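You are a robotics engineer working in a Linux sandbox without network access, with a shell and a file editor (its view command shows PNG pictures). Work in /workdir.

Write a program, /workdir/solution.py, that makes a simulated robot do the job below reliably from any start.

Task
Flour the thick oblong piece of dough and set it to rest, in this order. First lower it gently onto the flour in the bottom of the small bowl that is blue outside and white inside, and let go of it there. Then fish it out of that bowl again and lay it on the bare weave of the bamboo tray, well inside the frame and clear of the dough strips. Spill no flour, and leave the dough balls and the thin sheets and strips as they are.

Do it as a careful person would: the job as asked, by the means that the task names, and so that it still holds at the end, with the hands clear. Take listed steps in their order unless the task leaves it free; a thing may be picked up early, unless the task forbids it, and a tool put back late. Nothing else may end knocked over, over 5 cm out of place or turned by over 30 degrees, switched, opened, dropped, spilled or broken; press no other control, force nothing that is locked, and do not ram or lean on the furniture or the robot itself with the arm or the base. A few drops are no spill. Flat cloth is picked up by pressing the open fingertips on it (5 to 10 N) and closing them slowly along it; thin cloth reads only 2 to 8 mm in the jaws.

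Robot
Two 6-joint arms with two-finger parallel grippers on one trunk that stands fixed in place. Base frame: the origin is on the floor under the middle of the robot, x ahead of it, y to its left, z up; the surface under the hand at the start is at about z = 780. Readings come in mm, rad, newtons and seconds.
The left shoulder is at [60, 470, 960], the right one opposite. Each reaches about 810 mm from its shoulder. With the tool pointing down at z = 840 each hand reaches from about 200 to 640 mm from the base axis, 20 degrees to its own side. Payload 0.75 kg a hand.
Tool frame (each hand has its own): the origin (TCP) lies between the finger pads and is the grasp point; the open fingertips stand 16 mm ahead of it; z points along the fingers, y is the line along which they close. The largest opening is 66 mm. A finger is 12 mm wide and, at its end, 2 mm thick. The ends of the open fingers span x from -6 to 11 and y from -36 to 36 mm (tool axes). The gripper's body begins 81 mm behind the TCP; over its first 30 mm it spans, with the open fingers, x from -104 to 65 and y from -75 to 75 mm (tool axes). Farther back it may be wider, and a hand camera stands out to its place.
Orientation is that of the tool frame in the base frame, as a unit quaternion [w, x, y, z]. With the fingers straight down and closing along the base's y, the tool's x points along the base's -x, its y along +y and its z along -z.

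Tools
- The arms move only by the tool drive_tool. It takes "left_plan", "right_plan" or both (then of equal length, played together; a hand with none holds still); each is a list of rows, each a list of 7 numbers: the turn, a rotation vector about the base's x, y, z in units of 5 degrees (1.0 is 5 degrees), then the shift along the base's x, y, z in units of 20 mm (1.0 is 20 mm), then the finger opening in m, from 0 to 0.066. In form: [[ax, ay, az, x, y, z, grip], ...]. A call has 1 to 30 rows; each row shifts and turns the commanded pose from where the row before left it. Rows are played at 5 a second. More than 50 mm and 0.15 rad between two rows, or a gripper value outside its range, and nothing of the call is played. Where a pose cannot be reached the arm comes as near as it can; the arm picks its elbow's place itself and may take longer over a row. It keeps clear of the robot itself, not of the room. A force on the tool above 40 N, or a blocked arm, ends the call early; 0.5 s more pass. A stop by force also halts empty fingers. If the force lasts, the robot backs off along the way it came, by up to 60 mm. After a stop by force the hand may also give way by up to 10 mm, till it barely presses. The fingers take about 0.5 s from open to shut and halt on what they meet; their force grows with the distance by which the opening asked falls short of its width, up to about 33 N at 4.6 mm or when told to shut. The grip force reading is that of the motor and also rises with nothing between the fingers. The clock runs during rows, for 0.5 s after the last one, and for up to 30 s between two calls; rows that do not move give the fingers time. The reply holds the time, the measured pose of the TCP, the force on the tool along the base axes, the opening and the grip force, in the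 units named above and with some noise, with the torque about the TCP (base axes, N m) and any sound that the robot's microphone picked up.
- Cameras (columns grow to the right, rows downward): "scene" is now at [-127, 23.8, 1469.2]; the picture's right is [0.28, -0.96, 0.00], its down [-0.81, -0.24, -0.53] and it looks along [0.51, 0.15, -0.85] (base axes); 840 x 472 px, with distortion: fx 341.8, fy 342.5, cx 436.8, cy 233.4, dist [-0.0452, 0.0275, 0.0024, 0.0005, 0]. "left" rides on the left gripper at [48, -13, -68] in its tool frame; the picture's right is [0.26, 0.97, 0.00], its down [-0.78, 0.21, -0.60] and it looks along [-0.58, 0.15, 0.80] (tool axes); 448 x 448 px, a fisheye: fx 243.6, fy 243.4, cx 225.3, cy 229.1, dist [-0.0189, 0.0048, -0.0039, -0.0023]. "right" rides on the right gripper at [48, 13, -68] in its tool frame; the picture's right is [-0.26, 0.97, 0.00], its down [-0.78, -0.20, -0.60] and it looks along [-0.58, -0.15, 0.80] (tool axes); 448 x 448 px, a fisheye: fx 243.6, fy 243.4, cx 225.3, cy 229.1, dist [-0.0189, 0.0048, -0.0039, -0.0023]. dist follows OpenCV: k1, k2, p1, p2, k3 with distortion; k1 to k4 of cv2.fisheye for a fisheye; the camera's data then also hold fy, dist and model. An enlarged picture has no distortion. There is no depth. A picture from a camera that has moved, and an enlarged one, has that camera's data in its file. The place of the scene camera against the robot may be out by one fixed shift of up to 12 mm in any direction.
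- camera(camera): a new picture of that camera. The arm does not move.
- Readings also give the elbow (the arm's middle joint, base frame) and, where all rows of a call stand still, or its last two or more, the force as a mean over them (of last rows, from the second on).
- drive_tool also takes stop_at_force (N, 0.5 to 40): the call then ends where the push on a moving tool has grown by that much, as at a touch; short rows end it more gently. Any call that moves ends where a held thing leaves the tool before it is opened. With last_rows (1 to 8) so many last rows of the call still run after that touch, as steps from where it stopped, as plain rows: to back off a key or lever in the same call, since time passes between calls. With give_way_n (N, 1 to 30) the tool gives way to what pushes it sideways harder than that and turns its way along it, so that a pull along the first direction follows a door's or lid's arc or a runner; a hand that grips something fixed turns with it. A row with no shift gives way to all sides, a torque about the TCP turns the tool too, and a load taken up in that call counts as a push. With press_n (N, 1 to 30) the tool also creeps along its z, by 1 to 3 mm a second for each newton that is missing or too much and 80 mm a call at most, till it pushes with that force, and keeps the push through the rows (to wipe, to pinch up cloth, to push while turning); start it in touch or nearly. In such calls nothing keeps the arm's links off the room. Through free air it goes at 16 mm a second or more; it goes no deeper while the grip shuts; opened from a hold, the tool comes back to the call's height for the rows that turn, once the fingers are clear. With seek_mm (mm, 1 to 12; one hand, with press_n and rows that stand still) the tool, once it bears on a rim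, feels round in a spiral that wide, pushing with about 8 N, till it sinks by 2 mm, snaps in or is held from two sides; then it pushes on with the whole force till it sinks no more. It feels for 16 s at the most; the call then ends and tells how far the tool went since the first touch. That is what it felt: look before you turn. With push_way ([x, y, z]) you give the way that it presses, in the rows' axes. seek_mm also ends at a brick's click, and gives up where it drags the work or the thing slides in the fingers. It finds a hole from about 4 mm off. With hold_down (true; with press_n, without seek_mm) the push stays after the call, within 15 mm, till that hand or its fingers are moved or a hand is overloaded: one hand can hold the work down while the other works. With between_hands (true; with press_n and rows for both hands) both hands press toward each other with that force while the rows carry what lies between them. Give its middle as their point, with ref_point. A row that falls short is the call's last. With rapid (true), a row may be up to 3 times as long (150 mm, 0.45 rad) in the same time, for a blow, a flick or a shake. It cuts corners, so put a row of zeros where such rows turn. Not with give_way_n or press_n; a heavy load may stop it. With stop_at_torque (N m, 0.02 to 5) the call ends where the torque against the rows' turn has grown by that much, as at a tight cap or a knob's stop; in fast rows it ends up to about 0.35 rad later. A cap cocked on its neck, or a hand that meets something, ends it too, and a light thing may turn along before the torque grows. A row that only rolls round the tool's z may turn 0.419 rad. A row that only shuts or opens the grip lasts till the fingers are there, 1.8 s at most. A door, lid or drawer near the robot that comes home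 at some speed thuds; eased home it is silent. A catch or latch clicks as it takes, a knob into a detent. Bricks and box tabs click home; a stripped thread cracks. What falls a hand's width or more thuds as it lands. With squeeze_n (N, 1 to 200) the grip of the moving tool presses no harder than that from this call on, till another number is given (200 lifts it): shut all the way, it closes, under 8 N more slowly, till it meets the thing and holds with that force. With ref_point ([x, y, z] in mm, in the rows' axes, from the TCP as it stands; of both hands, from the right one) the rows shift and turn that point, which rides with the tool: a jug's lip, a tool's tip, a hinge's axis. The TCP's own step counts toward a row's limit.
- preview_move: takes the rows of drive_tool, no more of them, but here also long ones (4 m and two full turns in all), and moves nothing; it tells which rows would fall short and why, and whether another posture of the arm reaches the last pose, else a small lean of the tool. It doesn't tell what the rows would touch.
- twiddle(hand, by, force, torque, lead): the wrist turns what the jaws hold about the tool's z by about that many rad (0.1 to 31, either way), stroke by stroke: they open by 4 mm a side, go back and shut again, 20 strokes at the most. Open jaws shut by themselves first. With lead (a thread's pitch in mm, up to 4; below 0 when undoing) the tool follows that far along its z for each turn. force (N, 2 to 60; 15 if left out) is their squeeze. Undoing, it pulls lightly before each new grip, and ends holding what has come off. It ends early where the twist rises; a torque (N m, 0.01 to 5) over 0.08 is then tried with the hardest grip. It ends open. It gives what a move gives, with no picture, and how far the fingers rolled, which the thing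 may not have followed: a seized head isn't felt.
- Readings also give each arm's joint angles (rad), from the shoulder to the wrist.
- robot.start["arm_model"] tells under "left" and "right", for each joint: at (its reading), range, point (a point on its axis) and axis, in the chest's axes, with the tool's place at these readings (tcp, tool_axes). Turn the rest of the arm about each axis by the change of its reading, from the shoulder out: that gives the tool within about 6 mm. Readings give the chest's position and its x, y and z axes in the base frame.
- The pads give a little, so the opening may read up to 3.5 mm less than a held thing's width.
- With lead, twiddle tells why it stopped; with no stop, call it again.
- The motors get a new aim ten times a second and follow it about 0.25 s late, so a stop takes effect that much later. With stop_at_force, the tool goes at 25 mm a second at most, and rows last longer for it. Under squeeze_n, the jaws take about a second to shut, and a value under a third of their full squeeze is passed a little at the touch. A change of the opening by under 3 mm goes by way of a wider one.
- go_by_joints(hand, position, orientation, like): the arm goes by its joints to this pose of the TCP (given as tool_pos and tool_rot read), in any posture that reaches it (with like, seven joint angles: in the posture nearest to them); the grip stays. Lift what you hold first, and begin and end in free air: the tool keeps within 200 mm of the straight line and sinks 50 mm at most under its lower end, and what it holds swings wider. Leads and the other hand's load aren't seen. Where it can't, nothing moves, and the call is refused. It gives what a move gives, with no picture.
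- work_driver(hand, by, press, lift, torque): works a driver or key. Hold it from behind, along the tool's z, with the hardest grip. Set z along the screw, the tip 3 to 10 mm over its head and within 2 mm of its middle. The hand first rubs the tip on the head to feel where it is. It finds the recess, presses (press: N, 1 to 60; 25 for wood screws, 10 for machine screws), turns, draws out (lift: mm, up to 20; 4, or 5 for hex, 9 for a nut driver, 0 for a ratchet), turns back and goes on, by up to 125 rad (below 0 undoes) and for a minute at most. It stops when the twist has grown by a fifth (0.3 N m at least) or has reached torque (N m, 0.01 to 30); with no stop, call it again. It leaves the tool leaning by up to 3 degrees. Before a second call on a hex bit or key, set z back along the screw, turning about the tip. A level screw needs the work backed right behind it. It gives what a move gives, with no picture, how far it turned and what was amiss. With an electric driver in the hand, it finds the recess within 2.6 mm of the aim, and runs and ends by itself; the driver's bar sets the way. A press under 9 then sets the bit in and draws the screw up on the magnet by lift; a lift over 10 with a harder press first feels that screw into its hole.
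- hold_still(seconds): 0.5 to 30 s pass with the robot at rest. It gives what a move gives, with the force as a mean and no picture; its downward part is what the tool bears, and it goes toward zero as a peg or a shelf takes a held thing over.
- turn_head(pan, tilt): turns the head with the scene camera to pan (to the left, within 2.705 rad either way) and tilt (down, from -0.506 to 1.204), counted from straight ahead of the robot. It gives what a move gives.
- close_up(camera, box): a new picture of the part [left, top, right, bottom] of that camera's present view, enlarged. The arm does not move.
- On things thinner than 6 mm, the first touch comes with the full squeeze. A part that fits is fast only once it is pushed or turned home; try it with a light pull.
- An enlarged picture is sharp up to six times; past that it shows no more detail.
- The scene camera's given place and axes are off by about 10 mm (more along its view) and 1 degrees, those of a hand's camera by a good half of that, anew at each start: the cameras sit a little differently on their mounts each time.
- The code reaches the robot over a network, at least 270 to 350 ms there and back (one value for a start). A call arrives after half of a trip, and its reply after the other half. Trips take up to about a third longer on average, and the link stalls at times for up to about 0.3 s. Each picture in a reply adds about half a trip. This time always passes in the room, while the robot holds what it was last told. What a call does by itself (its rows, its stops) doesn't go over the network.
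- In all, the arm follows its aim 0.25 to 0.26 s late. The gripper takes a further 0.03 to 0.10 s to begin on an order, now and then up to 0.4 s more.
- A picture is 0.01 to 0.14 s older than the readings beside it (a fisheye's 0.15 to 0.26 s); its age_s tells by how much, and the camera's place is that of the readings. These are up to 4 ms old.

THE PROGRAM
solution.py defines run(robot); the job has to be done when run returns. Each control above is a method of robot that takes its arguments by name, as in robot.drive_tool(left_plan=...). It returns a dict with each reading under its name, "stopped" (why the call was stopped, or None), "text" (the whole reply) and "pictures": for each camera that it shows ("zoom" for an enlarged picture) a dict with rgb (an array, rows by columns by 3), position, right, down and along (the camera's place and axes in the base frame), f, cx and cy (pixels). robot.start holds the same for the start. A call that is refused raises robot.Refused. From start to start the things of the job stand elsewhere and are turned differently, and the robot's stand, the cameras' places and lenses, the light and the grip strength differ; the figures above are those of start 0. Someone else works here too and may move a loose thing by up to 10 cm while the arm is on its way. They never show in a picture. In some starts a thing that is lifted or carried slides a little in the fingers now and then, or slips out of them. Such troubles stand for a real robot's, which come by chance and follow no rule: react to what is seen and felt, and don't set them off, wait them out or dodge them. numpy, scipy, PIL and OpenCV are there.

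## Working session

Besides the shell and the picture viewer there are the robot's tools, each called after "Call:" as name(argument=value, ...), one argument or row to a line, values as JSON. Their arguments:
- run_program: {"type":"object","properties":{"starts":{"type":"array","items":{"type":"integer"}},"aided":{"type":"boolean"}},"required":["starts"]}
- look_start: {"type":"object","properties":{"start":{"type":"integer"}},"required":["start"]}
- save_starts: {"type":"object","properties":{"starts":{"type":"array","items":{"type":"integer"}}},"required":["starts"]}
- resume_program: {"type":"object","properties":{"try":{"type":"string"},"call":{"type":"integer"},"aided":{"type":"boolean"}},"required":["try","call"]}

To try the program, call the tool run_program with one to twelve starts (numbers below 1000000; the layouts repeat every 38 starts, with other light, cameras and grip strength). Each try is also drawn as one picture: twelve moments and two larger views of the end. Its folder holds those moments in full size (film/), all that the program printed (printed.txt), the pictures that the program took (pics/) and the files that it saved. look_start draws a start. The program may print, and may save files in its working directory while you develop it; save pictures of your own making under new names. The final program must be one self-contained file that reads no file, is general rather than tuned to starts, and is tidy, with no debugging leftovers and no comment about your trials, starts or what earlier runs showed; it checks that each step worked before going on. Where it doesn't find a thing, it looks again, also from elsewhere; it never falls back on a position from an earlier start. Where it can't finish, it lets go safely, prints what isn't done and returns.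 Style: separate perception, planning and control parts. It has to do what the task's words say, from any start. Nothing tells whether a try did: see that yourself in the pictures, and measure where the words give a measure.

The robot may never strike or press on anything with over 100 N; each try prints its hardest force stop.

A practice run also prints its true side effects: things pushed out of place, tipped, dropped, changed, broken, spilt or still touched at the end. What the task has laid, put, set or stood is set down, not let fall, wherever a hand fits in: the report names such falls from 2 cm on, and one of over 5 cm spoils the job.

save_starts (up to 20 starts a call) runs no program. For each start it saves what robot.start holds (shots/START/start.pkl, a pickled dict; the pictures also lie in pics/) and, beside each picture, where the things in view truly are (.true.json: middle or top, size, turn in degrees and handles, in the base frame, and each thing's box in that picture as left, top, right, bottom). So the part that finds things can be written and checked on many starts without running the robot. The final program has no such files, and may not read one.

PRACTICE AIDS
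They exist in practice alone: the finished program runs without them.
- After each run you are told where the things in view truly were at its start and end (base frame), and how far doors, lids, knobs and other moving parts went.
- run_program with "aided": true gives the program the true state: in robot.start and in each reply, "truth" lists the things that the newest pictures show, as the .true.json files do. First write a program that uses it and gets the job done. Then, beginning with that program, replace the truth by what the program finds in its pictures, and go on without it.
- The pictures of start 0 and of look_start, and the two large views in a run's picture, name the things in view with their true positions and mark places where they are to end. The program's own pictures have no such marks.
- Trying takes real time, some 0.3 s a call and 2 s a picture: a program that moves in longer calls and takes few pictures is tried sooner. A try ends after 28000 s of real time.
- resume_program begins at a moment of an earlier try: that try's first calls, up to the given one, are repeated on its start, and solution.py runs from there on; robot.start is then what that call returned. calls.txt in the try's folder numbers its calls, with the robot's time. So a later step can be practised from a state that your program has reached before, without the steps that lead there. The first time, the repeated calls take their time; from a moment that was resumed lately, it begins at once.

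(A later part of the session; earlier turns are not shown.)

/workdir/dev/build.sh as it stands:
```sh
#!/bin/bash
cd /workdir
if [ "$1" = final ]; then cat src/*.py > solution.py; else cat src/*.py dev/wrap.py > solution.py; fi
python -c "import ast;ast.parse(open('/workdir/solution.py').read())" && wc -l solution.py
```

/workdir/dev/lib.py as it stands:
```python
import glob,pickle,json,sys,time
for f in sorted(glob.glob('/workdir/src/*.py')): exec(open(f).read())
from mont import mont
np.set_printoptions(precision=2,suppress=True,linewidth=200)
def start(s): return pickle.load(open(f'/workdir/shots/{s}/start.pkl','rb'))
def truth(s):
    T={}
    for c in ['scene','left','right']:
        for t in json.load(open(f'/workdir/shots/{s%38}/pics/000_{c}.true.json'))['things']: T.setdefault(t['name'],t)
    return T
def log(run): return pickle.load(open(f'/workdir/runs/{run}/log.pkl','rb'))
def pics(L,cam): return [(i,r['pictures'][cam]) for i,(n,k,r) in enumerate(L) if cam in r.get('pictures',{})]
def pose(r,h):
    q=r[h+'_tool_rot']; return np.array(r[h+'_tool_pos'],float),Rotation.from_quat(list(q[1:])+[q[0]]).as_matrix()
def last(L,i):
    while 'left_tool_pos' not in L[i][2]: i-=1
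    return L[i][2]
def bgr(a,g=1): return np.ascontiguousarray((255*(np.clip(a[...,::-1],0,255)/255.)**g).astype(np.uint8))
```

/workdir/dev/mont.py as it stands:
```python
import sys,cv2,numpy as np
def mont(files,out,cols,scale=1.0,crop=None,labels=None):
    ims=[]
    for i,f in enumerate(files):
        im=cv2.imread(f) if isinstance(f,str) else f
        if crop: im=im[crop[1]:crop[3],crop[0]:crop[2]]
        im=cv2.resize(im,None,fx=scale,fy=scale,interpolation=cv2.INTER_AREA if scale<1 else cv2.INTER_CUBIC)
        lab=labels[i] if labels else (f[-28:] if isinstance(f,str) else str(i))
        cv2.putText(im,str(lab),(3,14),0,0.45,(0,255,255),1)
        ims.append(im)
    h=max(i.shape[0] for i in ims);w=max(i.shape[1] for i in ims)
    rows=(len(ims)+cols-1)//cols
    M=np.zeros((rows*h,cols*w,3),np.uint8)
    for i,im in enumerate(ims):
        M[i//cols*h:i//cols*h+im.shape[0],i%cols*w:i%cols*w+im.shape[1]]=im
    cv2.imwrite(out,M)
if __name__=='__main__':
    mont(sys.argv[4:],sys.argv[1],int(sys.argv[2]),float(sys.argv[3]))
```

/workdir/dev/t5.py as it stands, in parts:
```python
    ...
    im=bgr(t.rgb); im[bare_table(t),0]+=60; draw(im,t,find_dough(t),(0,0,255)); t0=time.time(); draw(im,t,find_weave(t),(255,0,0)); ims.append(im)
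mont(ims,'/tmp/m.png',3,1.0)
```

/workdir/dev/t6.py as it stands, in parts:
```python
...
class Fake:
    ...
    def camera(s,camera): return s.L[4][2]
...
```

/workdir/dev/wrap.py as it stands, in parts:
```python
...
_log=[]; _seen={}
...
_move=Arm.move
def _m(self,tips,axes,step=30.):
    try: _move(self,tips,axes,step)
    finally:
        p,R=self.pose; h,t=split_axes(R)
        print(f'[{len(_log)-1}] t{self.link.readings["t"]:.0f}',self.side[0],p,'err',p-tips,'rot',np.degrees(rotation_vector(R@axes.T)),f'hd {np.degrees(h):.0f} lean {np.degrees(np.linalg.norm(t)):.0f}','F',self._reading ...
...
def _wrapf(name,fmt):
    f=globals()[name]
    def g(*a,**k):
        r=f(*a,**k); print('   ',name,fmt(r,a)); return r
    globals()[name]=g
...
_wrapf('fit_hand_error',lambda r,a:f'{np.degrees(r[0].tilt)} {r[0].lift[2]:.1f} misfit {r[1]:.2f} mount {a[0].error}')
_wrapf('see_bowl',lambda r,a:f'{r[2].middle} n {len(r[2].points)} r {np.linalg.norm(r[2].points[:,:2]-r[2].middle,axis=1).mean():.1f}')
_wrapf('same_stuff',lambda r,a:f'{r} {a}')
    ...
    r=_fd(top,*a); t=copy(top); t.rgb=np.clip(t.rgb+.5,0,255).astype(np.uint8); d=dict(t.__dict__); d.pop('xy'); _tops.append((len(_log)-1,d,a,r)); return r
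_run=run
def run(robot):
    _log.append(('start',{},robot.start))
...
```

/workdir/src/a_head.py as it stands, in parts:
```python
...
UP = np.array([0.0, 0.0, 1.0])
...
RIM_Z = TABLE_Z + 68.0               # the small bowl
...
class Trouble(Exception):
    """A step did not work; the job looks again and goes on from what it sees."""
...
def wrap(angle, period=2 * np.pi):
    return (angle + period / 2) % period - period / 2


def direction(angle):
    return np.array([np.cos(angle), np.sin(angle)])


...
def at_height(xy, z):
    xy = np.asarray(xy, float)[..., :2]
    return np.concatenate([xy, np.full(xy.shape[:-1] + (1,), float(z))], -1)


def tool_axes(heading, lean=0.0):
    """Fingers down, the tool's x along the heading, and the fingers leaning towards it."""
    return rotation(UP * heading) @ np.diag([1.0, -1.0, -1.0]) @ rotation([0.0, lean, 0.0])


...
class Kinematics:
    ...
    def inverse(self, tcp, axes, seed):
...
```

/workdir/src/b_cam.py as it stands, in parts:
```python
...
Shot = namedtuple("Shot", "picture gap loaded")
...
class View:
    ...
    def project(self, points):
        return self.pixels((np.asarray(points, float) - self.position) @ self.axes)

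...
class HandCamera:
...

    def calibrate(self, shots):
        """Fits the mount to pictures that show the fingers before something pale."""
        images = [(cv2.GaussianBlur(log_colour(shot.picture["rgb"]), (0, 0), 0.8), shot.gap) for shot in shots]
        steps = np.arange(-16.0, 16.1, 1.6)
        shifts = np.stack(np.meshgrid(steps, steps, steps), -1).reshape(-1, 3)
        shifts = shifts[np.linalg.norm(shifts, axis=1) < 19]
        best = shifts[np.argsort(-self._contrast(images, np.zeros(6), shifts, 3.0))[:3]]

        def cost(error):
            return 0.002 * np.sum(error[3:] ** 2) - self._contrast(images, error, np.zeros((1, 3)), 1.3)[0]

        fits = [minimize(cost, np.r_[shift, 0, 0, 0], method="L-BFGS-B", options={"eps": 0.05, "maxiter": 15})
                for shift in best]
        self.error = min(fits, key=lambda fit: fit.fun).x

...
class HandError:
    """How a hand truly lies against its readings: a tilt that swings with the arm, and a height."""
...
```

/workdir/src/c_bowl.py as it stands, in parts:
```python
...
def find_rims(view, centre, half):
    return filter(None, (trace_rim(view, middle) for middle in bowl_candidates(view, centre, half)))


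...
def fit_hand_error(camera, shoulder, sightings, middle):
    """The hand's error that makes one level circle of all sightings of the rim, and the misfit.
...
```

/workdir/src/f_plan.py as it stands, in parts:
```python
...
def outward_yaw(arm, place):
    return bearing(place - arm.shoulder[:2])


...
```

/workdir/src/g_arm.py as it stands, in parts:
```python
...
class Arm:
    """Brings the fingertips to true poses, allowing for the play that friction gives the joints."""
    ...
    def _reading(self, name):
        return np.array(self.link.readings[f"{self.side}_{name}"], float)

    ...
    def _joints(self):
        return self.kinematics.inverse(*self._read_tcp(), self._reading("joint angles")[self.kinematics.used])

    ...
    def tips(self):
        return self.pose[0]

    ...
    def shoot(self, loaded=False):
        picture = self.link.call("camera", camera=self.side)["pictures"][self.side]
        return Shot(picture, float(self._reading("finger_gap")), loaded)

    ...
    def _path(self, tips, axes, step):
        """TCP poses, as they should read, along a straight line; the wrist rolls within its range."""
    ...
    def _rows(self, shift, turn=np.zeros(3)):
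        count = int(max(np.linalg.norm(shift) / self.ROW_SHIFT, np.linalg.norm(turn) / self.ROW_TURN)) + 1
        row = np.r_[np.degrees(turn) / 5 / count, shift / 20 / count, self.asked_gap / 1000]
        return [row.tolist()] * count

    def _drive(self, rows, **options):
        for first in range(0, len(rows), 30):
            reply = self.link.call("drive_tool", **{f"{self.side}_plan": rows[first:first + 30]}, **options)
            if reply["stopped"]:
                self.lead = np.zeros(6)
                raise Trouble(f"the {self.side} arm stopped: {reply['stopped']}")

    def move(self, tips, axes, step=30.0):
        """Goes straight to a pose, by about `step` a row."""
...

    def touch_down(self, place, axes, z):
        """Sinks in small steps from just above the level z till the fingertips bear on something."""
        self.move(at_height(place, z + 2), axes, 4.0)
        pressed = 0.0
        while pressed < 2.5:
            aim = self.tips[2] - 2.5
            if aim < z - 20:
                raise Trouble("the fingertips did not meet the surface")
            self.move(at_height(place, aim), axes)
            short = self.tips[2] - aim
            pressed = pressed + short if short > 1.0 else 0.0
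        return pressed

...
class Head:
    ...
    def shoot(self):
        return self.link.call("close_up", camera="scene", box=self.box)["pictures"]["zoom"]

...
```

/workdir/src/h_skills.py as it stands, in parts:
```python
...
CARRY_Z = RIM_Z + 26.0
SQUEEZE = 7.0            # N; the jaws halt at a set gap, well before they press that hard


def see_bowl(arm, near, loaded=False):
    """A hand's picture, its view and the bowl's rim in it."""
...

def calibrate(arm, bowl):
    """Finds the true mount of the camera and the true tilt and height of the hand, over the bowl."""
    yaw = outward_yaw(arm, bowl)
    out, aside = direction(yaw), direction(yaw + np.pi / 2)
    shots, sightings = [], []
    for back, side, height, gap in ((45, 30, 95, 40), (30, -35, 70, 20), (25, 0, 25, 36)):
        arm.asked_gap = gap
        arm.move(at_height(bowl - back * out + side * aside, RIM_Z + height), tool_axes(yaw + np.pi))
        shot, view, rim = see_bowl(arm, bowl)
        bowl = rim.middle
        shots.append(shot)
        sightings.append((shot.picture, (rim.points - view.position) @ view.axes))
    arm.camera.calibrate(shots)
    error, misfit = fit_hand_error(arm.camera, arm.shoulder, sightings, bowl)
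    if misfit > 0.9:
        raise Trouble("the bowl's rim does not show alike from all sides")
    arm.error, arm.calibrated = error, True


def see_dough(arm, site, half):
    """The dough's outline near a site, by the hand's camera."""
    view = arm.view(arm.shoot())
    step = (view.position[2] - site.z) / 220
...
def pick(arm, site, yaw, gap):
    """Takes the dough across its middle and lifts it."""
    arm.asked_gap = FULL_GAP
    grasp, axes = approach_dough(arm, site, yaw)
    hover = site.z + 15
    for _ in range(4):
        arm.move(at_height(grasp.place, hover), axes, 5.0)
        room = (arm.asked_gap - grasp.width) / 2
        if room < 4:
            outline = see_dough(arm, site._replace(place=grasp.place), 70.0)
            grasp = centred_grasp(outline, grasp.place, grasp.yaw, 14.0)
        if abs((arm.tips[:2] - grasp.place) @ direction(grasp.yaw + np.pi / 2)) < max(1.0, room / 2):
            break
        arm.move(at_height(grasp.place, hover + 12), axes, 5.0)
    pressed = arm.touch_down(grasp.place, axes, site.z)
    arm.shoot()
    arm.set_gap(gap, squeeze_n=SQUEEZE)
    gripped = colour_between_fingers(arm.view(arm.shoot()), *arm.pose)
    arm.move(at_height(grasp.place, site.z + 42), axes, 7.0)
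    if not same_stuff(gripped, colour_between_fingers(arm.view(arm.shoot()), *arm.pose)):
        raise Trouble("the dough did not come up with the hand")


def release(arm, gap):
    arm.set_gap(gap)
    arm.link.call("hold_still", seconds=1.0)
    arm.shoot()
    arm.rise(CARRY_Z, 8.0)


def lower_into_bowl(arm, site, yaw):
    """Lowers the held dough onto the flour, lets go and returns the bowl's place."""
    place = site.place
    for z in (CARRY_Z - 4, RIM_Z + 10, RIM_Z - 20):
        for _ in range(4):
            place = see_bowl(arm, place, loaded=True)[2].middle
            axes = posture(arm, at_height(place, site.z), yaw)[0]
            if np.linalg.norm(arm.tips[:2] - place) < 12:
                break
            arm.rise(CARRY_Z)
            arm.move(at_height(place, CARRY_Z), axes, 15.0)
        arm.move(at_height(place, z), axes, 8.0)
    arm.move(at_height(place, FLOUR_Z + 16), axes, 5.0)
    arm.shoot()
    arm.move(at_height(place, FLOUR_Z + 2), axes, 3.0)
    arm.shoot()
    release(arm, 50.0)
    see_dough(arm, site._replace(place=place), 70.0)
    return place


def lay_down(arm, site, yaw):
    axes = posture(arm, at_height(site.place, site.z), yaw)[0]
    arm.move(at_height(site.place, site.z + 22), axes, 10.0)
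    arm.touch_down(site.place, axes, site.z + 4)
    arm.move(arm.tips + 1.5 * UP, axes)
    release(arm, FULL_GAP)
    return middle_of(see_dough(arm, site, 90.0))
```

```bash
cd /workdir; for s in 2 8 28; do echo == $s; grep -v '^$' runs/012_start$s/printed.txt | grep -v '\] pic'; done
```

```text
== 2
      TRUE flattened dough piece [427.0, -265.0, 784.0] 789.0
      TRUE cereal bowl [328.0, -4.0, 814.0] 
      TRUE bamboo tray [730.0, 373.0, 796.0] 
[1] t3 l [ 300.1  557.8 1042.1] err [ 0.1 -2.2  1.9] rot [-1.3  0.5  0. ] hd -180 lean 1 F [-10.  -4.  -6.] gap 66.1 0.1
[2] t6 r [ 299.  -560.9 1042.3] err [-1.  -0.9  2.1] rot [1.6 0.7 0.3] hd -180 lean 2 F [-10.   4.  -7.] gap 66.1 0.1
    plan_grasp [ 412.  -250.2] yaw 90 w 64.0 mid [ 412.6 -242.2] area 4708
[6] t13 r [274.1 -16.4 934.3] err [-0.3  0.5 -8.7] rot [-0.3 -0.3 -0.3] hd -119 lean 0 F [ -9. -20.  -6.] gap 40.2 0.0
    see_bowl [312.   -9.1] n 91 r 67.9
[8] t15 r [327.  -48.8 920.4] err [-1.3  3.5  2.4] rot [0.5 0.  0.1] hd -119 lean 1 F [13. 21.  2.] gap 20.2 0.1
    see_bowl [320.9  -5.1] n 72 r 69.1
[10] t17 r [308.3 -30.  870.5] err [-0.7 -2.9 -2.5] rot [-0.6 -0.2  0.1] hd -119 lean 1 F [4. 5. 6.] gap 36.0 0.0
    see_bowl [318.4  -9.1] n 71 r 65.9
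    fit_hand_error [-3.5 -1.   6.2] -0.1 misfit 0.35 mount [  0.3  -6.7 -11.1  -0.2   0.1  -0.6]
[12] t21 r [308.8 -27.4 894. ] err [ 0.5  2.5 -0. ] rot [-0.2 -0.1 -0. ] hd -112 lean 4 F [-2. -2. -8.] gap 36.0 0.1
[13] t23 r [ 414.1 -241.9  910.2] err [1.5 0.3 6.2] rot [ 1.   1.2 -0.4] hd -90 lean 2 F [15.  9. -2.] gap 65.7 0.0
    plan_grasp [ 421.6 -263.4] yaw 90 w 61.4 mid [ 421.2 -263.4] area 4540
[15] t26 r [ 417.7 -267.1  870.9] err [-3.9 -3.7 -3.1] rot [-0.5  0.8  0.2] hd -90 lean 1 F [5. 3. 7.] gap 65.7 0.0
    plan_grasp [ 422.5 -263.1] yaw 90 w 61.1 mid [ 422.6 -263.1] area 4501
[17] t28 r [ 421.  -262.2  830.5] err [-1.5  0.9  0.5] rot [ 0.1  0.4 -0.1] hd -90 lean 0 F [5. 2. 6.] gap 65.7 0.2
    plan_grasp [ 422.7 -262.9] yaw 86 w 60.5 mid [ 422.8 -262.9] area 4505
[19] t30 r [ 422.  -262.   808.7] err [-0.6  0.9 -1.3] rot [ 0.2 -0.   0.1] hd -94 lean 0 F [4. 2. 6.] gap 65.7 0.0
    plan_grasp [ 422.9 -262.8] yaw 86 w 60.8 mid [ 423.2 -262.8] area 4558
[21] t32 r [ 422.1 -262.8  794.2] err [-0.8 -0.  -0.8] rot [ 0.1 -0.3  0.1] hd -94 lean 0 F [5. 4. 6.] gap 65.7 0.0
[23] t34 r [ 421.2 -264.2  781.7] err [-1.7 -1.3 -0.3] rot [-0.1  0.7 -0.4] hd -94 lean 1 F [-11.  -5.   5.] gap 65.9 0.0
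[24] t36 r [ 423.4 -264.2  781.2] err [ 0.4 -1.3  2. ] rot [-0.   0.1 -0.3] hd -94 lean 0 F [-11.  -7.   6.] gap 65.8 0.0
[25] t36 r [ 426.3 -262.9  780.7] err [ 3.4 -0.1  2. ] rot [ 0.2 -0.6 -0. ] hd -94 lean 1 F [-2. -4. 11.] gap 65.4 0.1
      TRUE flattened dough piece [425.0, -264.0, 811.0] 826.0
[29] t42 r [ 424.5 -261.1  815.8] err [ 1.5  1.7 -6.2] rot [ 0.3 -0.5 -0. ] hd -94 lean 1 F [1. 0. 4.] gap 27.8 1.2
Trouble: the right arm stopped: stopped in row 6 (right hand): the held thing left the tool; the commanded pose is now the measured one
== 8
      TRUE flattened dough piece [477.0, -215.0, 784.0] 789.0
      TRUE cereal bowl [326.0, 125.0, 814.0] 
      TRUE bamboo tray [780.0, 423.0, 796.0] 
[1] t2 l [ 300.1  556.3 1038.4] err [ 0.1 -3.7 -1.6] rot [-1.1  0.7 -0.2] hd 180 lean 1 F [-9. -3. -6.] gap 66.2 0.1
[2] t6 r [ 299.7 -558.9 1049.5] err [-0.3  1.1  9.5] rot [1.9 0.5 0.2] hd -180 lean 2 F [-9.  4. -8.] gap 65.8 0.0
    plan_grasp [ 466.  -199.8] yaw 90 w 68.0 mid [ 466.2 -199.8] area 4988
[6] t15 r [275.4 107.2 937.8] err [ 1.6  1.7 -5.2] rot [13.5 -6.3 -0.3] hd -113 lean 15 F [1. 1. 5.] gap 40.2 0.0
    see_bowl [327.5 114.8] n 105 r 73.1
[8] t17 r [346.8  72.5 917.1] err [-1.  -0.9 -0.9] rot [10.9 -5.1 -0. ] hd -113 lean 12 F [ -9. -17.  -1.] gap 20.0 0.0
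    see_bowl [327.4 116.4] n 84 r 73.9
[10] t19 r [319.6  93.2 873.1] err [ 2.1 -0.2  0.1] rot [ 9.7 -5.  -0.1] hd -113 lean 11 F [-13. -27.  -2.] gap 36.1 0.1
    see_bowl [327.7 116. ] n 78 r 72.9
    fit_hand_error [ 0.6 -1.5 -0.8] 2.8 misfit 0.37 mount [-9.2  2.6  6.2  0.5 -0.1 -0.7]
[12] t23 r [318.8  91.5 891. ] err [-0.8 -1.7 -3. ] rot [-0.4  0.3 -0.1] hd -114 lean 12 F [ 0.  0. -8.] gap 36.1 0.1
    relay_site Site(place=array([334., -64.]), z=780.0, in_bowl=False)
[13] t26 r [ 465.2 -198.8  915.1] err [-1.   1.  11.1] rot [1.7 1.9 0.1] hd -90 lean 3 F [12.  8. -3.] gap 65.9 0.0
    plan_grasp [ 474.  -212.5] yaw 90 w 59.9 mid [ 474.1 -208.5] area 4425
[15] t29 r [ 473.2 -212.5  874.8] err [-0.9 -0.   0.8] rot [ 0.5 -0.2  0.1] hd -90 lean 0 F [2. 2. 6.] gap 65.9 0.1
    plan_grasp [ 474.  -209.4] yaw 90 w 60.4 mid [ 474.1 -209.4] area 4421
[17] t31 r [ 472.6 -210.6  831.2] err [-1.4 -1.2  1.2] rot [-0.1 -0.4  0.7] hd -89 lean 0 F [4. 2. 5.] gap 65.9 0.1
    plan_grasp [ 473.5 -210.3] yaw 86 w 59.7 mid [ 473.7 -210.3] area 4377
[19] t33 r [ 473.  -211.1  809.6] err [-0.5 -0.9 -0.4] rot [-0.3  0.1  0.2] hd -94 lean 0 F [1. 3. 6.] gap 65.9 0.1
    plan_grasp [ 474.  -210.4] yaw 88 w 59.7 mid [ 474.3 -210.4] area 4385
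[21] t35 r [ 473.6 -209.7  794.2] err [-0.5  0.7 -0.8] rot [ 0.2  0.2 -0.5] hd -92 lean 0 F [2. 3. 4.] gap 65.9 0.1
[23] t38 r [ 474.8 -211.6  783.6] err [ 0.8 -1.2  1.6] rot [-0.1 -0.4 -0.1] hd -92 lean 0 F [2. 2. 9.] gap 65.9 0.1
[24] t39 r [ 474.8 -211.5  783.5] err [ 0.9 -1.1  2.4] rot [-0.1 -0.1 -0.1] hd -92 lean 0 F [-14. -10.   7.] gap 65.9 0.0
[25] t40 r [ 474.9 -211.5  783.3] err [ 0.9 -1.1  2.3] rot [-0.1  0.1  0.3] hd -92 lean 0 F [ 7.  0. 16.] gap 65.9 0.1
[29] t49 r [ 472.5 -210.3  816. ] err [-1.5  0.1 -6. ] rot [-0.5  0.6  0.1] hd -92 lean 1 F [ 1. -0. -8.] gap 42.5 0.0
    same_stuff False (array([224.4, 226. , 166.8], dtype=float32), array([76.3, 61.1, 44.6], dtype=float32))
Trouble: the dough did not come up with the hand
== 28
      TRUE flattened dough piece [477.0, -215.0, 784.0] 789.0
      TRUE cereal bowl [356.0, -31.0, 814.0] 
      TRUE bamboo tray [738.0, 454.0, 796.0] 
[1] t3 l [ 299.4  557.1 1046.3] err [-0.6 -3.   6.5] rot [-0.8 -0.3 -0.1] hd 180 lean 1 F [ 2.  0. -9.] gap 66.0 0.0
[2] t6 r [ 302.8 -559.6 1042.9] err [2.8 0.3 3.1] rot [1.6 0.6 0.2] hd -180 lean 2 F [-10.   4.  -6.] gap 66.1 0.1
    plan_grasp [ 460.  -216.4] yaw 90 w 64.0 mid [ 460.5 -208.4] area 4740
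[6] t13 r [290.7 -54.4 935.8] err [-5.3 -2.7 -7.2] rot [-0.6 -0.3  0.1] hd -123 lean 1 F [ -9. -17.  -4.] gap 39.8 0.0
    see_bowl [357.4 -39.7] n 74 r 72.1
[8] t15 r [369.7 -81.9 915.2] err [-0.7  2.  -2.8] rot [0.2 0.3 0.1] hd -123 lean 0 F [-12. -14.  -2.] gap 20.0 0.0
    see_bowl [352.1 -45. ] n 73 r 70.1
[10] t17 r [338.9 -67.6 874.6] err [ 0.4 -1.7  1.6] rot [-0.1 -0.2 -0.3] hd -123 lean 0 F [3. 2. 5.] gap 36.3 0.1
    see_bowl [349.6 -39.2] n 57 r 69.4
    fit_hand_error [ 4.7 -3.2 -4.4] 2.8 misfit 1.00 mount [ -4.  -12.5   1.2  -0.3  -0.5  -0.7]
Trouble: the bowl's rim does not show alike from all sides
```

```bash
cd /workdir/dev; cat > sh.py <<'E'
# usage: sh.py cols scale run:i,j,k ...
from lib import *
ims=[];lab=[]
for a in sys.argv[3:]:
    r,ix=a.split(':'); r=r.replace('s','_start'); L=log(r)
    for i in map(int,ix.split(',')):
        for c,p in L[i][2]['pictures'].items(): ims.append(bgr(p['rgb'],0.8)); lab.append(f'{r} {i} {c}')
mont(ims,'/tmp/m.png',int(sys.argv[1]),float(sys.argv[2]),labels=lab)
E
python sh.py 4 0.9 012s2:22,26,28 012s8:7,9,11,26,28; python mont.py /tmp/n.png 2 0.8 $(ls ../runs/012_start2/film/* | tail -2); ls ../runs/012_start2/film/
```

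```text
00_0s.png
01_6s.png
02_6s.png
03_8s.png
04_13s.png
05_21s.png
06_21s.png
07_26s.png
08_32s.png
09_40s.png
10_40s.png
11_43s.png
```

View /tmp/m.png

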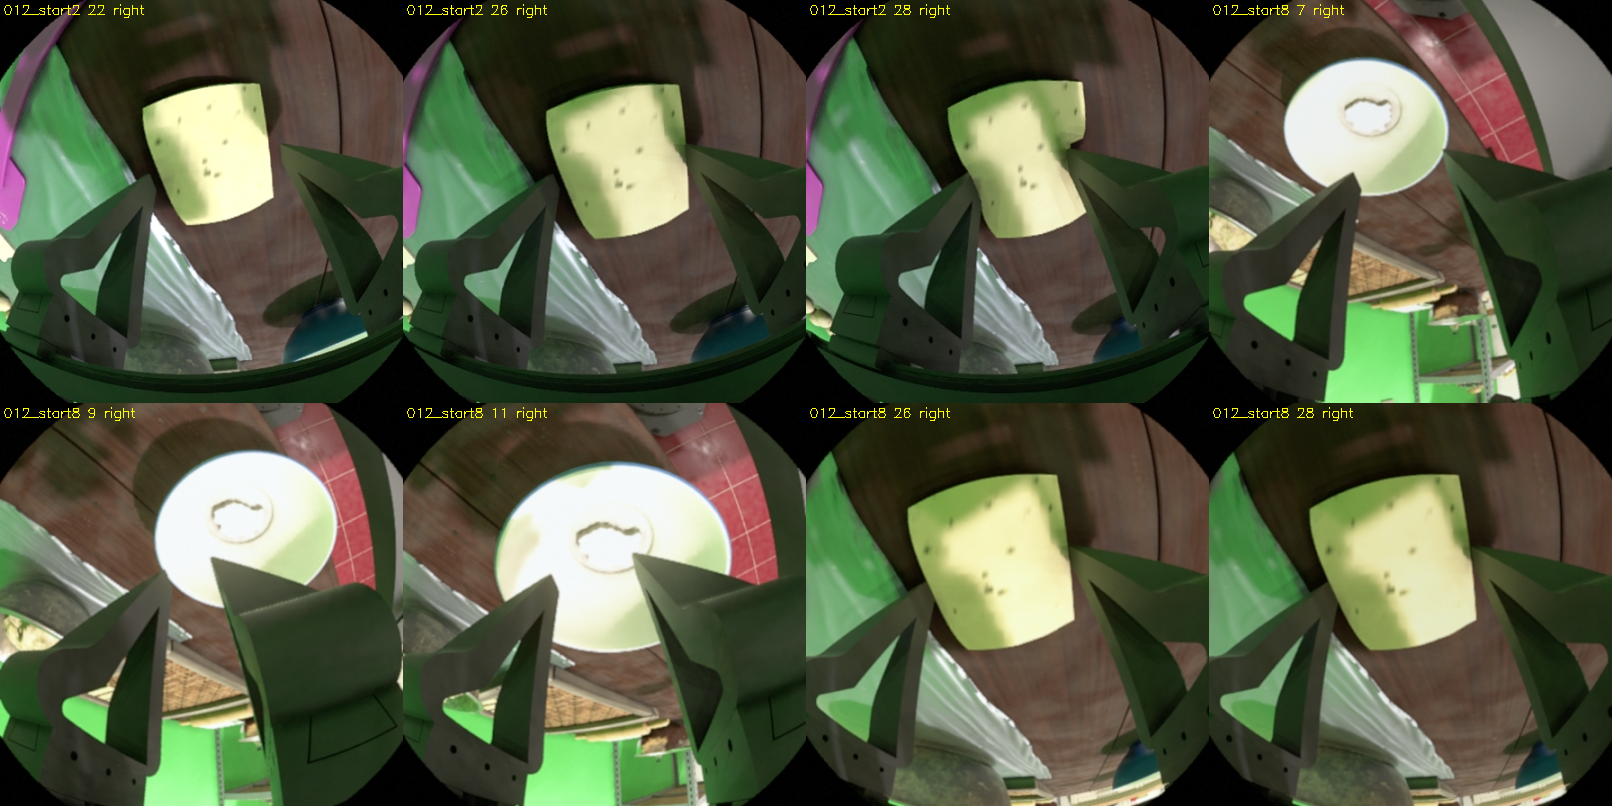

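View /tmp/n.png

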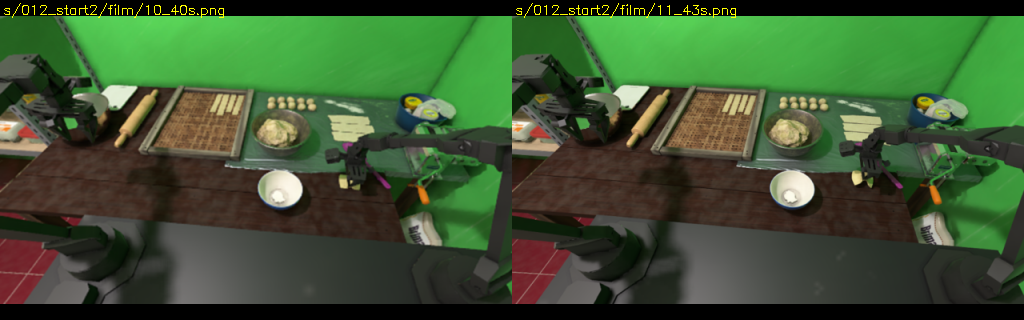

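```bash
cd /workdir && cat > dev/ed.py <<'E'
import re
def sub(f,a,b):
    p=f'/workdir/src/{f}.py' if '/' not in f else '/workdir/'+f; s=open(p).read(); assert s.count(a)==1,(f,a,s.count(a)); open(p,'w').write(s.replace(a,b))
def put(f,name,text):
    """replace a def/class by name (any indent)"""
    p=f'/workdir/src/{f}.py'; L=open(p).read().split('\n')
    ix=[i for i,l in enumerate(L) if re.match(rf'\s*(def|class) {name}\b',l)]; assert len(ix)==1,(name,ix)
    i=ix[0]; ind=len(L[i])-len(L[i].lstrip()); j=i+1
    while j<len(L) and (not L[j].strip() or len(L[j])-len(L[j].lstrip())>ind): j+=1
    if text:
        while not L[j-1].strip(): j-=1
    L[i:j]=text.strip('\n').split('\n') if text else []
    open(p,'w').write('\n'.join(L).rstrip('\n')+'\n')
E
cd dev && python - <<'E'
from ed import *
put('h_skills','calibrate','''
def calibrate(arm, bowl):
    """Finds the true mount of the camera and the true tilt and height of the hand, over the bowl."""
    yaw = outward_yaw(arm, bowl)
    out, aside = direction(yaw), direction(yaw + np.pi / 2)
    shots = []
    for back, side, height, gap in ((85, 30, 85, 44), (75, -30, 50, 20), (50, 0, 24, 66), (10, 0, 22, 36)):
        arm.asked_gap = gap
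        arm.move(at_height(bowl - back * out + side * aside, RIM_Z + height), tool_axes(yaw + np.pi))
        shots.append(arm.shoot())
        bowl = see_rim(arm.view(shots[-1]), bowl).middle
    arm.camera.calibrate(shots)
    for _ in range(2):
        views = [arm.view(shot) for shot in shots]
        sightings = [(shot.picture, (see_rim(view, bowl).points - view.position) @ view.axes)
                     for shot, view in zip(shots, views)]
        arm.error, misfit = fit_hand_error(arm.camera, arm.shoulder, sightings, bowl)
    if misfit > 0.9:
        arm.error = HandError(arm.shoulder)
        raise Trouble("the bowl's rim does not show alike from all sides")
    arm.calibrated = True
''')
put('h_skills','see_bowl','''
def see_rim(view, near):
    rim = next(find_rims(view, near, 110.0), None)
    if rim is None:
        raise Trouble("the hand does not see the bowl")
    return rim
''')
sub('h_skills','see_bowl(arm, place, loaded=True)[2].middle','see_rim(arm.view(arm.shoot(loaded=True)), place).middle')
put('g_arm','set_gap','''
    def set_gap(self, gap):
        """Works the jaws slowly, with the arm at rest."""
        rows = []
        for self.asked_gap in np.linspace(self.asked_gap, gap, max(1, int(abs(gap - self.asked_gap) / 4)) + 1)[1:]:
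            rows += self._rows(np.zeros(3))
        self._drive(rows)
''')
put('g_arm','touch_down','''
    def touch_down(self, z):
        """Sinks to just above the level z, then by small steps till the fingertips rest lightly on something."""
        self.sink(self.tips[2] - z - 3)
        pressed = max(0.0, self.tips[2] - z - 4)
        while pressed < 2.5:
            aim = self.tips[2] - 2.0
            if aim < z - 20:
                raise Trouble("the fingertips did not meet the surface")
            self.sink(2.0)
            short = self.tips[2] - aim
            pressed = pressed + short if short > 1.0 else 0.0
        self.sink(1.0 - pressed)
''')
put('g_arm','nudge','''
    def sink(self, depth):
        """Lowers the aim straight down, which leaves the joints' play as it is."""
        count = int(abs(depth) / 4) + 1
        self._drive(self._rows(-depth / count * UP) * count)
''')
sub('g_arm','''                raise Trouble(f"the {self.side} arm stopped: {reply['stopped']}")''','''                print(reply["stopped"])
                if "left the tool" not in reply["stopped"]:
                    raise Trouble(f"the {self.side} arm stopped: {reply['stopped']}")''')
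sub('h_skills','pressed = arm.touch_down(grasp.place, axes, site.z)','arm.touch_down(site.z)')
sub('h_skills','arm.set_gap(gap, squeeze_n=SQUEEZE)','arm.set_gap(gap)')
sub('h_skills','arm.touch_down(site.place, axes, site.z + 4)','arm.touch_down(site.z + 3)')
sub('h_skills','SQUEEZE = 7.0            # N; the jaws halt at a set gap, well before they press that hard\n','')
sub('dev/wrap.py',"""_wrapf('see_bowl',lambda r,a:f'{r[2].middle} n {len(r[2].points)} r {np.linalg.norm(r[2].points[:,:2]-r[2].middle,axis=1).mean():.1f}')""","""_wrapf('see_rim',lambda r,a:f'{r.middle} n {len(r.points)} r {np.linalg.norm(r.points[:,:2]-r.middle,axis=1).mean():.1f}')
def _wrapm(name):
    f=getattr(Arm,name)
    def g(self,*a,**k):
        f(self,*a,**k); print(f'[{len(_log)-1}] t{self.link.readings["t"]:.0f}',name,np.array(a),self.tips,'F',self._reading('force').round(),'gap',self._reading('finger_gap'),self._reading('finger_force'))
    setattr(Arm,name,g)
_wrapm('sink');_wrapm('set_gap')""")
sub('dev/wrap.py',"""    try: _move(self,tips,axes,step)
    finally:
""","""    q0=self._joints(); l0=self.lead.copy(); goal=list(self._path(tips,axes,step))[-1]
    try: _move(self,tips,axes,step)
    finally:
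        q1=self._joints(); _log[-1][2]['dbg']=dict(side=self.side,q0=q0,l0=l0,q1=q1,l1=self.lead.copy(),qg=self.kinematics.inverse(*goal,q1))
""")
sub('dev/wrap.py',"_run=run\n","""_view=Arm.view
def _v(self,shot):
    shot.picture['dbg']=dict(mount=self.camera.error,err=np.r_[np.degrees(self.error.tilt),self.error.lift[2]],gap=shot.gap,loaded=shot.loaded); return _view(self,shot)
Arm.view=_v
_run=run
""")
E
./build.sh
```

```text
1112 solution.py
```

Call:
run_program(
  starts=[2,8,28],
  aided=true,
)

```text
start 2: the program ran to its end; ended at 20 s after 13 calls; force stops 0; side effects: none; picture: runs/013_start2/film.png
truly, at the start (base frame, mm): flattened dough piece middle [427.0, -265.0, 784.0]; cereal bowl middle [328.0, -4.0, 814.0], turned -60.0 degrees; bamboo tray middle [730.0, 373.0, 796.0], turned -90.0 degrees; floury dough bowl middle [608.0, 8.0, 827.0], turned -90.0 degrees; dough lump middle [616.0, 24.0, 827.0]
truly, at the end (base frame, mm): flattened dough piece middle [427.0, -265.0, 784.0]; cereal bowl middle [328.0, -4.0, 814.0], turned -60.0 degrees; bamboo tray middle [730.0, 373.0, 796.0], turned -90.0 degrees; floury dough bowl middle [608.0, 8.0, 827.0], turned -90.0 degrees; dough lump middle [616.0, 24.0, 827.0]; purple spatula middle [522.0, -346.0, 784.0], turned -151.0 degrees
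truly, parts that move: pasta machine crank turns from 0 (shut) to 360 (open) degrees: -0 at the start, -0 to -0 on the way, -0 at the end; plain roller turns from 0 (shut) to 360 (open) degrees: -0 at the start, -0 to -0 on the way, -0 at the end; left wide noodle roller turns from 0 (shut) to 360 (open) degrees: 0 at the start, 0 to 0 on the way, 0 at the end; right wide noodle roller turns from 0 (shut) to 360 (open) degrees: 0 at the start, 0 to 0 on the way, 0 at the end; right fine noodle roller turns from 0 (shut) to 360 (open) degrees: 0 at the start, 0 to 0 on the way, 0 at the end; thickness dial turns from 0 (shut) to 270 (open) degrees: 45 at the start, 45 to 45 on the way, 45 at the end

start 8: the program ran to its end; ended at 56 s after 38 calls; force stops 0; side effects: none; picture: runs/013_start8/film.png
truly, at the start (base frame, mm): flattened dough piece middle [477.0, -215.0, 784.0]; cereal bowl middle [326.0, 125.0, 814.0], turned -133.0 degrees; bamboo tray middle [780.0, 423.0, 796.0], turned -90.0 degrees; floury dough bowl middle [658.0, 58.0, 827.0], turned -90.0 degrees; dough lump middle [666.0, 74.0, 827.0]; purple spatula middle [572.0, -296.0, 784.0], turned -151.0 degrees
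truly, at the end (base frame, mm): flattened dough piece middle [470.0, -212.0, 786.0]; cereal bowl middle [326.0, 125.0, 814.0], turned -133.0 degrees; bamboo tray middle [780.0, 423.0, 796.0], turned -90.0 degrees; purple spatula middle [572.0, -296.0, 784.0], turned -151.0 degrees; dough sheet middle [726.0, -285.0, 782.0]; pasta machine crank middle [553.0, -495.0, 871.0], turned to -0.0 degrees (shut 0.0, open 360.0); floury dough bowl middle [658.0, 58.0, 827.0], turned -90.0 degrees; dough sheet middle [790.0, -285.0, 782.0]; dough lump middle [666.0, 74.0, 827.0]; plain roller middle [616.0, -548.0, 880.0], turned to -0.0 degrees (shut 0.0, open 360.0); dough sheet middle [854.0, -276.0, 782.0]; thickness dial middle [718.0, -536.0, 880.0], turned to 45.0 degrees (shut 0.0, open 270.0); right wide noodle roller middle [612.0, -616.0, 887.0], turned to 0.0 degrees (shut 0.0, open 360.0)
truly, parts that move: pasta machine crank turns from 0 (shut) to 360 (open) degrees: -0 at the start, -0 to -0 on the way, -0 at the end; right wide noodle roller turns from 0 (shut) to 360 (open) degrees: 0 at the start, 0 to 0 on the way, 0 at the end; plain roller turns from 0 (shut) to 360 (open) degrees: -0 at the start, -0 to -0 on the way, -0 at the end; right fine noodle roller turns from 0 (shut) to 360 (open) degrees: 0 at the start, 0 to 0 on the way, 0 at the end; thickness dial turns from 0 (shut) to 270 (open) degrees: 45 at the start, 45 to 45 on the way, 45 at the end

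start 28: the program ran to its end; ended at 20 s after 13 calls; force stops 0; side effects: none; picture: runs/013_start28/film.png
truly, at the start (base frame, mm): flattened dough piece middle [477.0, -215.0, 784.0]; cereal bowl middle [356.0, -31.0, 814.0], turned -36.0 degrees; bamboo tray middle [738.0, 454.0, 796.0], turned 83.0 degrees; dough lump middle [666.0, 74.0, 827.0]; floury dough bowl middle [658.0, 58.0, 827.0], turned -90.0 degrees; rested dough strip middle [609.0, 497.0, 791.0], its own corners [[685.0, 472.0, 790.0], [689.0, 498.0, 791.0], [533.0, 522.0, 791.0], [529.0, 496.0, 791.0]], 100% lying open; rested dough strip middle [625.0, 534.0, 791.0], its own corners [[711.0, 508.0, 790.0], [714.0, 538.0, 791.0], [539.0, 558.0, 791.0], [536.0, 528.0, 791.0]], 100% lying open
truly, at the end (base frame, mm): flattened dough piece middle [477.0, -215.0, 784.0]; cereal bowl middle [356.0, -31.0, 814.0], turned -36.0 degrees; bamboo tray middle [738.0, 454.0, 796.0], turned 83.0 degrees; floury dough bowl middle [658.0, 58.0, 827.0], turned -90.0 degrees; dough lump middle [666.0, 74.0, 827.0]; purple spatula middle [572.0, -296.0, 784.0], turned -151.0 degrees; rested dough strip middle [615.0, 573.0, 791.0], its own corners [[687.0, 550.0, 790.0], [690.0, 576.0, 790.0], [543.0, 596.0, 790.0], [540.0, 570.0, 790.0]], 100% lying open; rested dough strip middle [609.0, 497.0, 791.0], its own corners [[685.0, 472.0, 790.0], [689.0, 498.0, 791.0], [533.0, 522.0, 791.0], [529.0, 496.0, 791.0]], 100% lying open; rested dough strip middle [625.0, 534.0, 791.0], its own corners [[711.0, 508.0, 790.0], [714.0, 538.0, 791.0], [539.0, 558.0, 791.0], [536.0, 528.0, 791.0]], 100% lying open; rested dough strip middle [631.0, 610.0, 791.0], its own corners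 [[710.0, 581.0, 791.0], [715.0, 610.0, 791.0], [551.0, 637.0, 790.0], [547.0, 609.0, 791.0]], 100% lying open
truly, parts that move: pasta machine crank turns from 0 (shut) to 360 (open) degrees: -0 at the start, -0 to -0 on the way, -0 at the end; right wide noodle roller turns from 0 (shut) to 360 (open) degrees: 0 at the start, 0 to 0 on the way, 0 at the end; plain roller turns from 0 (shut) to 360 (open) degrees: -0 at the start, -0 to -0 on the way, -0 at the end; right fine noodle roller turns from 0 (shut) to 360 (open) degrees: 0 at the start, 0 to 0 on the way, 0 at the end; left wide noodle roller turns from 0 (shut) to 360 (open) degrees: 0 at the start, 0 to 0 on the way, 0 at the end; thickness dial turns from 0 (shut) to 270 (open) degrees: 45 at the start, 45 to 45 on the way, 45 at the end
```

```bash
cd /workdir; for s in 2 28; do echo == $s; grep -v '^$' runs/013_start$s/printed.txt | grep -E 'see_rim|fit_|Trou' | tail -6; done; grep -v '^$' runs/013_start8/printed.txt | grep -v '\] pic' | tail -25; cd dev; cat > t7.py <<'E'
from lib import *
ims=[]
for s in (2,28):
    L=log(f'013_start{s}'); 
    class K: readings=L[0][2]
    a=Arm(K,'right'); b=np.array(truth(s)['cereal bowl']['centre'][:2])
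    for i,p in pics(L,'right')[1:5]:
        d=p['dbg']; a.camera.error=d['mount']; a.error=HandError(a.shoulder,d['err']); v=a.view(Shot(p,d['gap'],False)); r=see_rim(v,b)
        im=bgr(v.rgb,0.8); im[cv2.Canny(v.clear*255,1,2)>0]=(255,0,0)
        for u in v.project(r.points): cv2.circle(im,tuple(np.round(u).astype(int)),1,(0,0,255),-1)
        ims.append(im); print(p.get('age_s'))
mont(ims,'/tmp/m.png',4,0.9)
E
python t7.py
```

```text
== 2
    see_rim [314.7 -14.4] n 76 r 67.8
    see_rim [326.  -13.5] n 44 r 67.4
    see_rim [319.4 -12.1] n 62 r 66.7
    see_rim [317.9  -7.1] n 76 r 66.1
    see_rim [325.6 -12.2] n 82 r 72.5
Trouble: the hand does not see the bowl
== 28
    see_rim [366.5 -36.8] n 79 r 73.9
    see_rim [363.6 -36.1] n 46 r 74.3
    see_rim [363.1 -34.9] n 77 r 73.6
    see_rim [364.2 -35.8] n 76 r 73.7
    fit_hand_error [ 4.8 -3.3 -4.1] 3.3 misfit 1.08 mount [ -4.6 -11.5   0.2  -0.    0.2  -0.2]
Trouble: the bowl's rim does not show alike from all sides
[14] t25 r [325.4 107.6 887.7] err [ 1.5  1.6 -6.3] rot [ 1.3 -0.9 -0. ] hd -113 lean 17 F [ 1.  1. -8.] gap 36.1 0.1
    relay_site Site(place=array([334., -64.]), z=780.0, in_bowl=False)
[15] t28 r [ 464.6 -196.7  918.2] err [-1.6  3.1 14.2] rot [ 2.3  1.8 -0.5] hd -91 lean 3 F [15. 11. -2.] gap 66.1 0.1
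    plan_grasp [ 472.6 -213. ] yaw 90 w 62.5 mid [ 472.2 -213. ] area 4693
[17] t30 r [ 471.7 -213.7  875.3] err [-0.9 -0.7  1.3] rot [ 0.2 -0.4  0.5] hd -90 lean 0 F [2. 2. 6.] gap 66.1 0.0
    plan_grasp [ 472.2 -213.1] yaw 86 w 62.3 mid [ 472.1 -213.1] area 4646
[19] t33 r [ 471.2 -215.2  829.9] err [-1.1 -2.1 -0.1] rot [-0.4  0.3 -0. ] hd -94 lean 0 F [-1. -0.  5.] gap 66.1 0.0
    plan_grasp [ 471.6 -212.9] yaw 86 w 60.2 mid [ 471.9 -212.9] area 4409
[21] t35 r [ 472.  -211.4  809.9] err [ 0.4  1.4 -0.1] rot [ 0.4 -0.1 -0.3] hd -94 lean 0 F [4. 0. 5.] gap 66.1 0.0
    plan_grasp [ 471.8 -212.8] yaw 86 w 60.2 mid [ 472.1 -212.8] area 4415
[23] t37 r [ 470.4 -212.3  795.4] err [-1.4  0.5  0.4] rot [ 0.2 -0.1 -0. ] hd -94 lean 0 F [2. 1. 6.] gap 66.1 0.1
[25] t40 r [ 471.1 -214.1  805.4] err [-0.8 -1.3 -1.6] rot [-0.4  0.6  0. ] hd -94 lean 1 F [ 0.  0. -8.] gap 66.1 0.1
[26] t41 r [ 470.3 -214.9  794.2] err [-1.6 -2.1 -0.8] rot [-0.2  0.1 -0. ] hd -94 lean 0 F [0. 0. 4.] gap 66.1 0.0
[28] t43 sink [11.2] [ 470.  -214.5  783.4] F [2. 1. 5.] gap 66.1 0.0
[29] t44 sink [2.] [ 470.3 -214.4  781.2] F [2. 2. 5.] gap 66.1 0.0
[30] t46 sink [2.] [ 469.8 -214.5  779. ] F [3. 2. 6.] gap 66.1 0.0
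[31] t47 sink [2.] [ 470.1 -214.6  778.1] F [3. 0. 8.] gap 65.8 0.0
[32] t48 sink [2.] [ 470.3 -214.6  778. ] F [-2. -1. 11.] gap 65.5 0.0
[33] t49 sink [-2.] [ 470.4 -214.6  778. ] F [-4. -2.  9.] gap 65.4 0.2
      TRUE flattened dough piece [471.0, -215.0, 788.0] 799.0
[35] t52 set_gap [28.] [ 472.7 -215.3  778.1] F [6. 2. 7.] gap 25.9 1.8
      TRUE flattened dough piece [470.0, -212.0, 786.0] 796.0
[37] t55 r [ 471.4 -209.7  821.3] err [-0.3  3.1 -0.7] rot [-0.1  0.5  0. ] hd -94 lean 1 F [ 1. -0. -9.] gap 28.4 0.0
    same_stuff False (array([222. , 219. , 151.2], dtype=float32), array([82.9, 63.9, 46.5], dtype=float32))
Trouble: the dough did not come up with the hand
0.162Traceback (most recent call last):
  File "/workdir/dev/t7.py", line 8, in <module>
    d=p['dbg']; a.camera.error=d['mount']; a.error=HandError(a.shoulder,d['err']); v=a.view(Shot(p,d['gap'],False)); r=see_rim(v,b)
                                                                                                                       ~~~~~~~^^^^^
  File "<string>", line 13, in see_rim
lib.Trouble: the hand does not see the bowl
```

View /tmp/m.png

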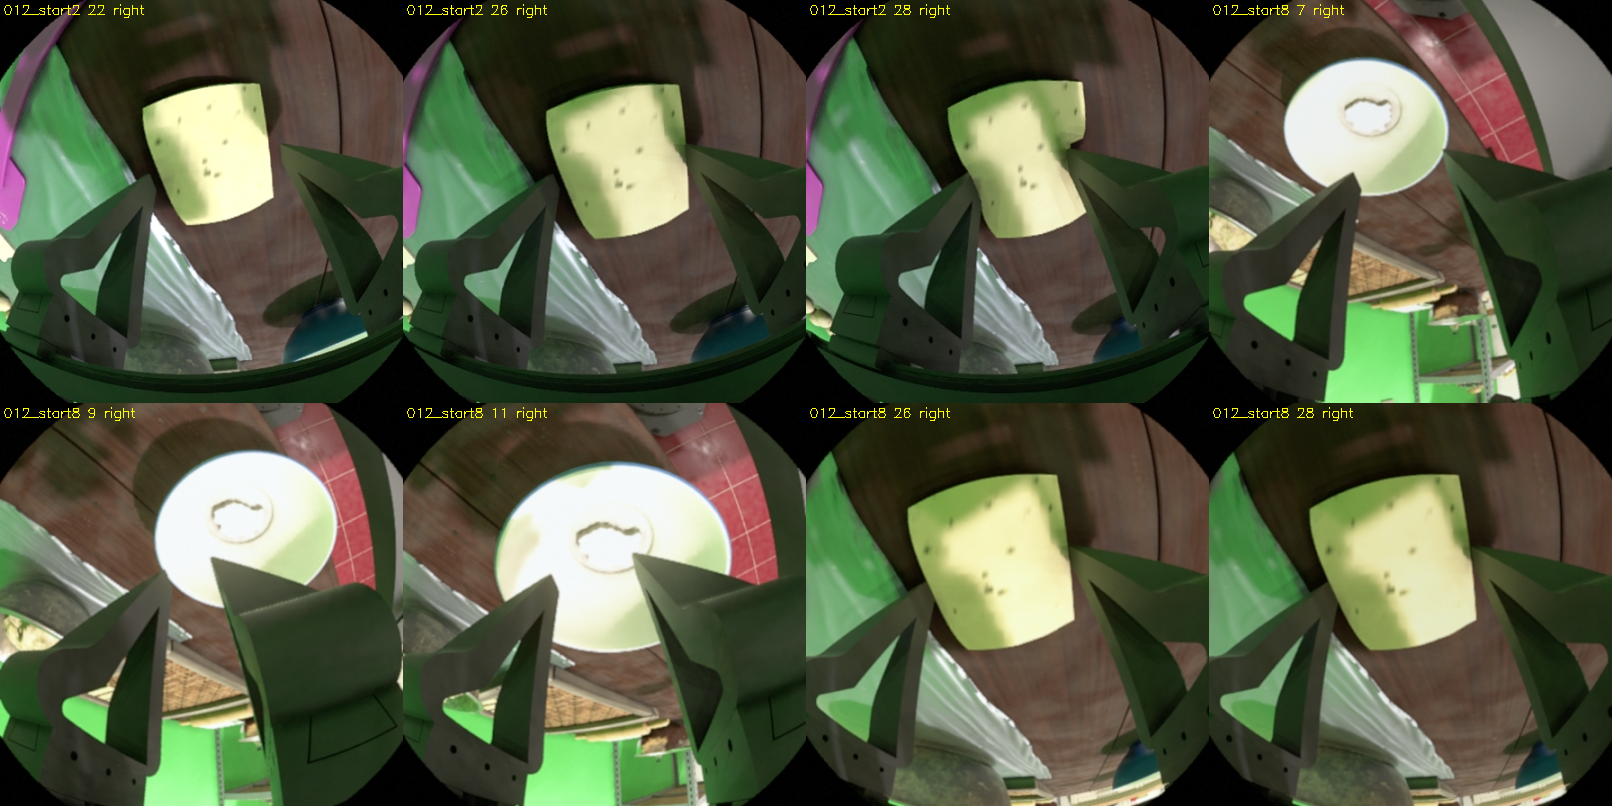

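```bash
cd /workdir/dev; cat > t7.py <<'E'
from lib import *
ims=[]
for s in (2,28):
    L=log(f'013_start{s}'); 
    class K: readings=L[0][2]
    a=Arm(K,'right'); b=np.array(truth(s)['cereal bowl']['centre'][:2])
    for i,p in pics(L,'right')[1:5]:
        d=p['dbg']; a.camera.error=d['mount']; a.error=HandError(a.shoulder,d['err']); v=a.view(Shot(p,d['gap'],False)); r=next(find_rims(v,b,110),None)
        im=bgr(v.rgb,0.8); im[cv2.Canny(v.clear*255,1,2)>0]=(255,0,0)
        if r:
            for u in v.project(r.points): cv2.circle(im,tuple(np.round(u).astype(int)),1,(0,0,255),-1)
        ims.append(im)
L=log('013_start8')
for i in (27,34,36,38): ims.append(bgr(L[i][2]['pictures']['right']['rgb'],0.8))
mont(ims,'/tmp/m.png',4,0.9)
E
python t7.py
```

```text
(no output)
```

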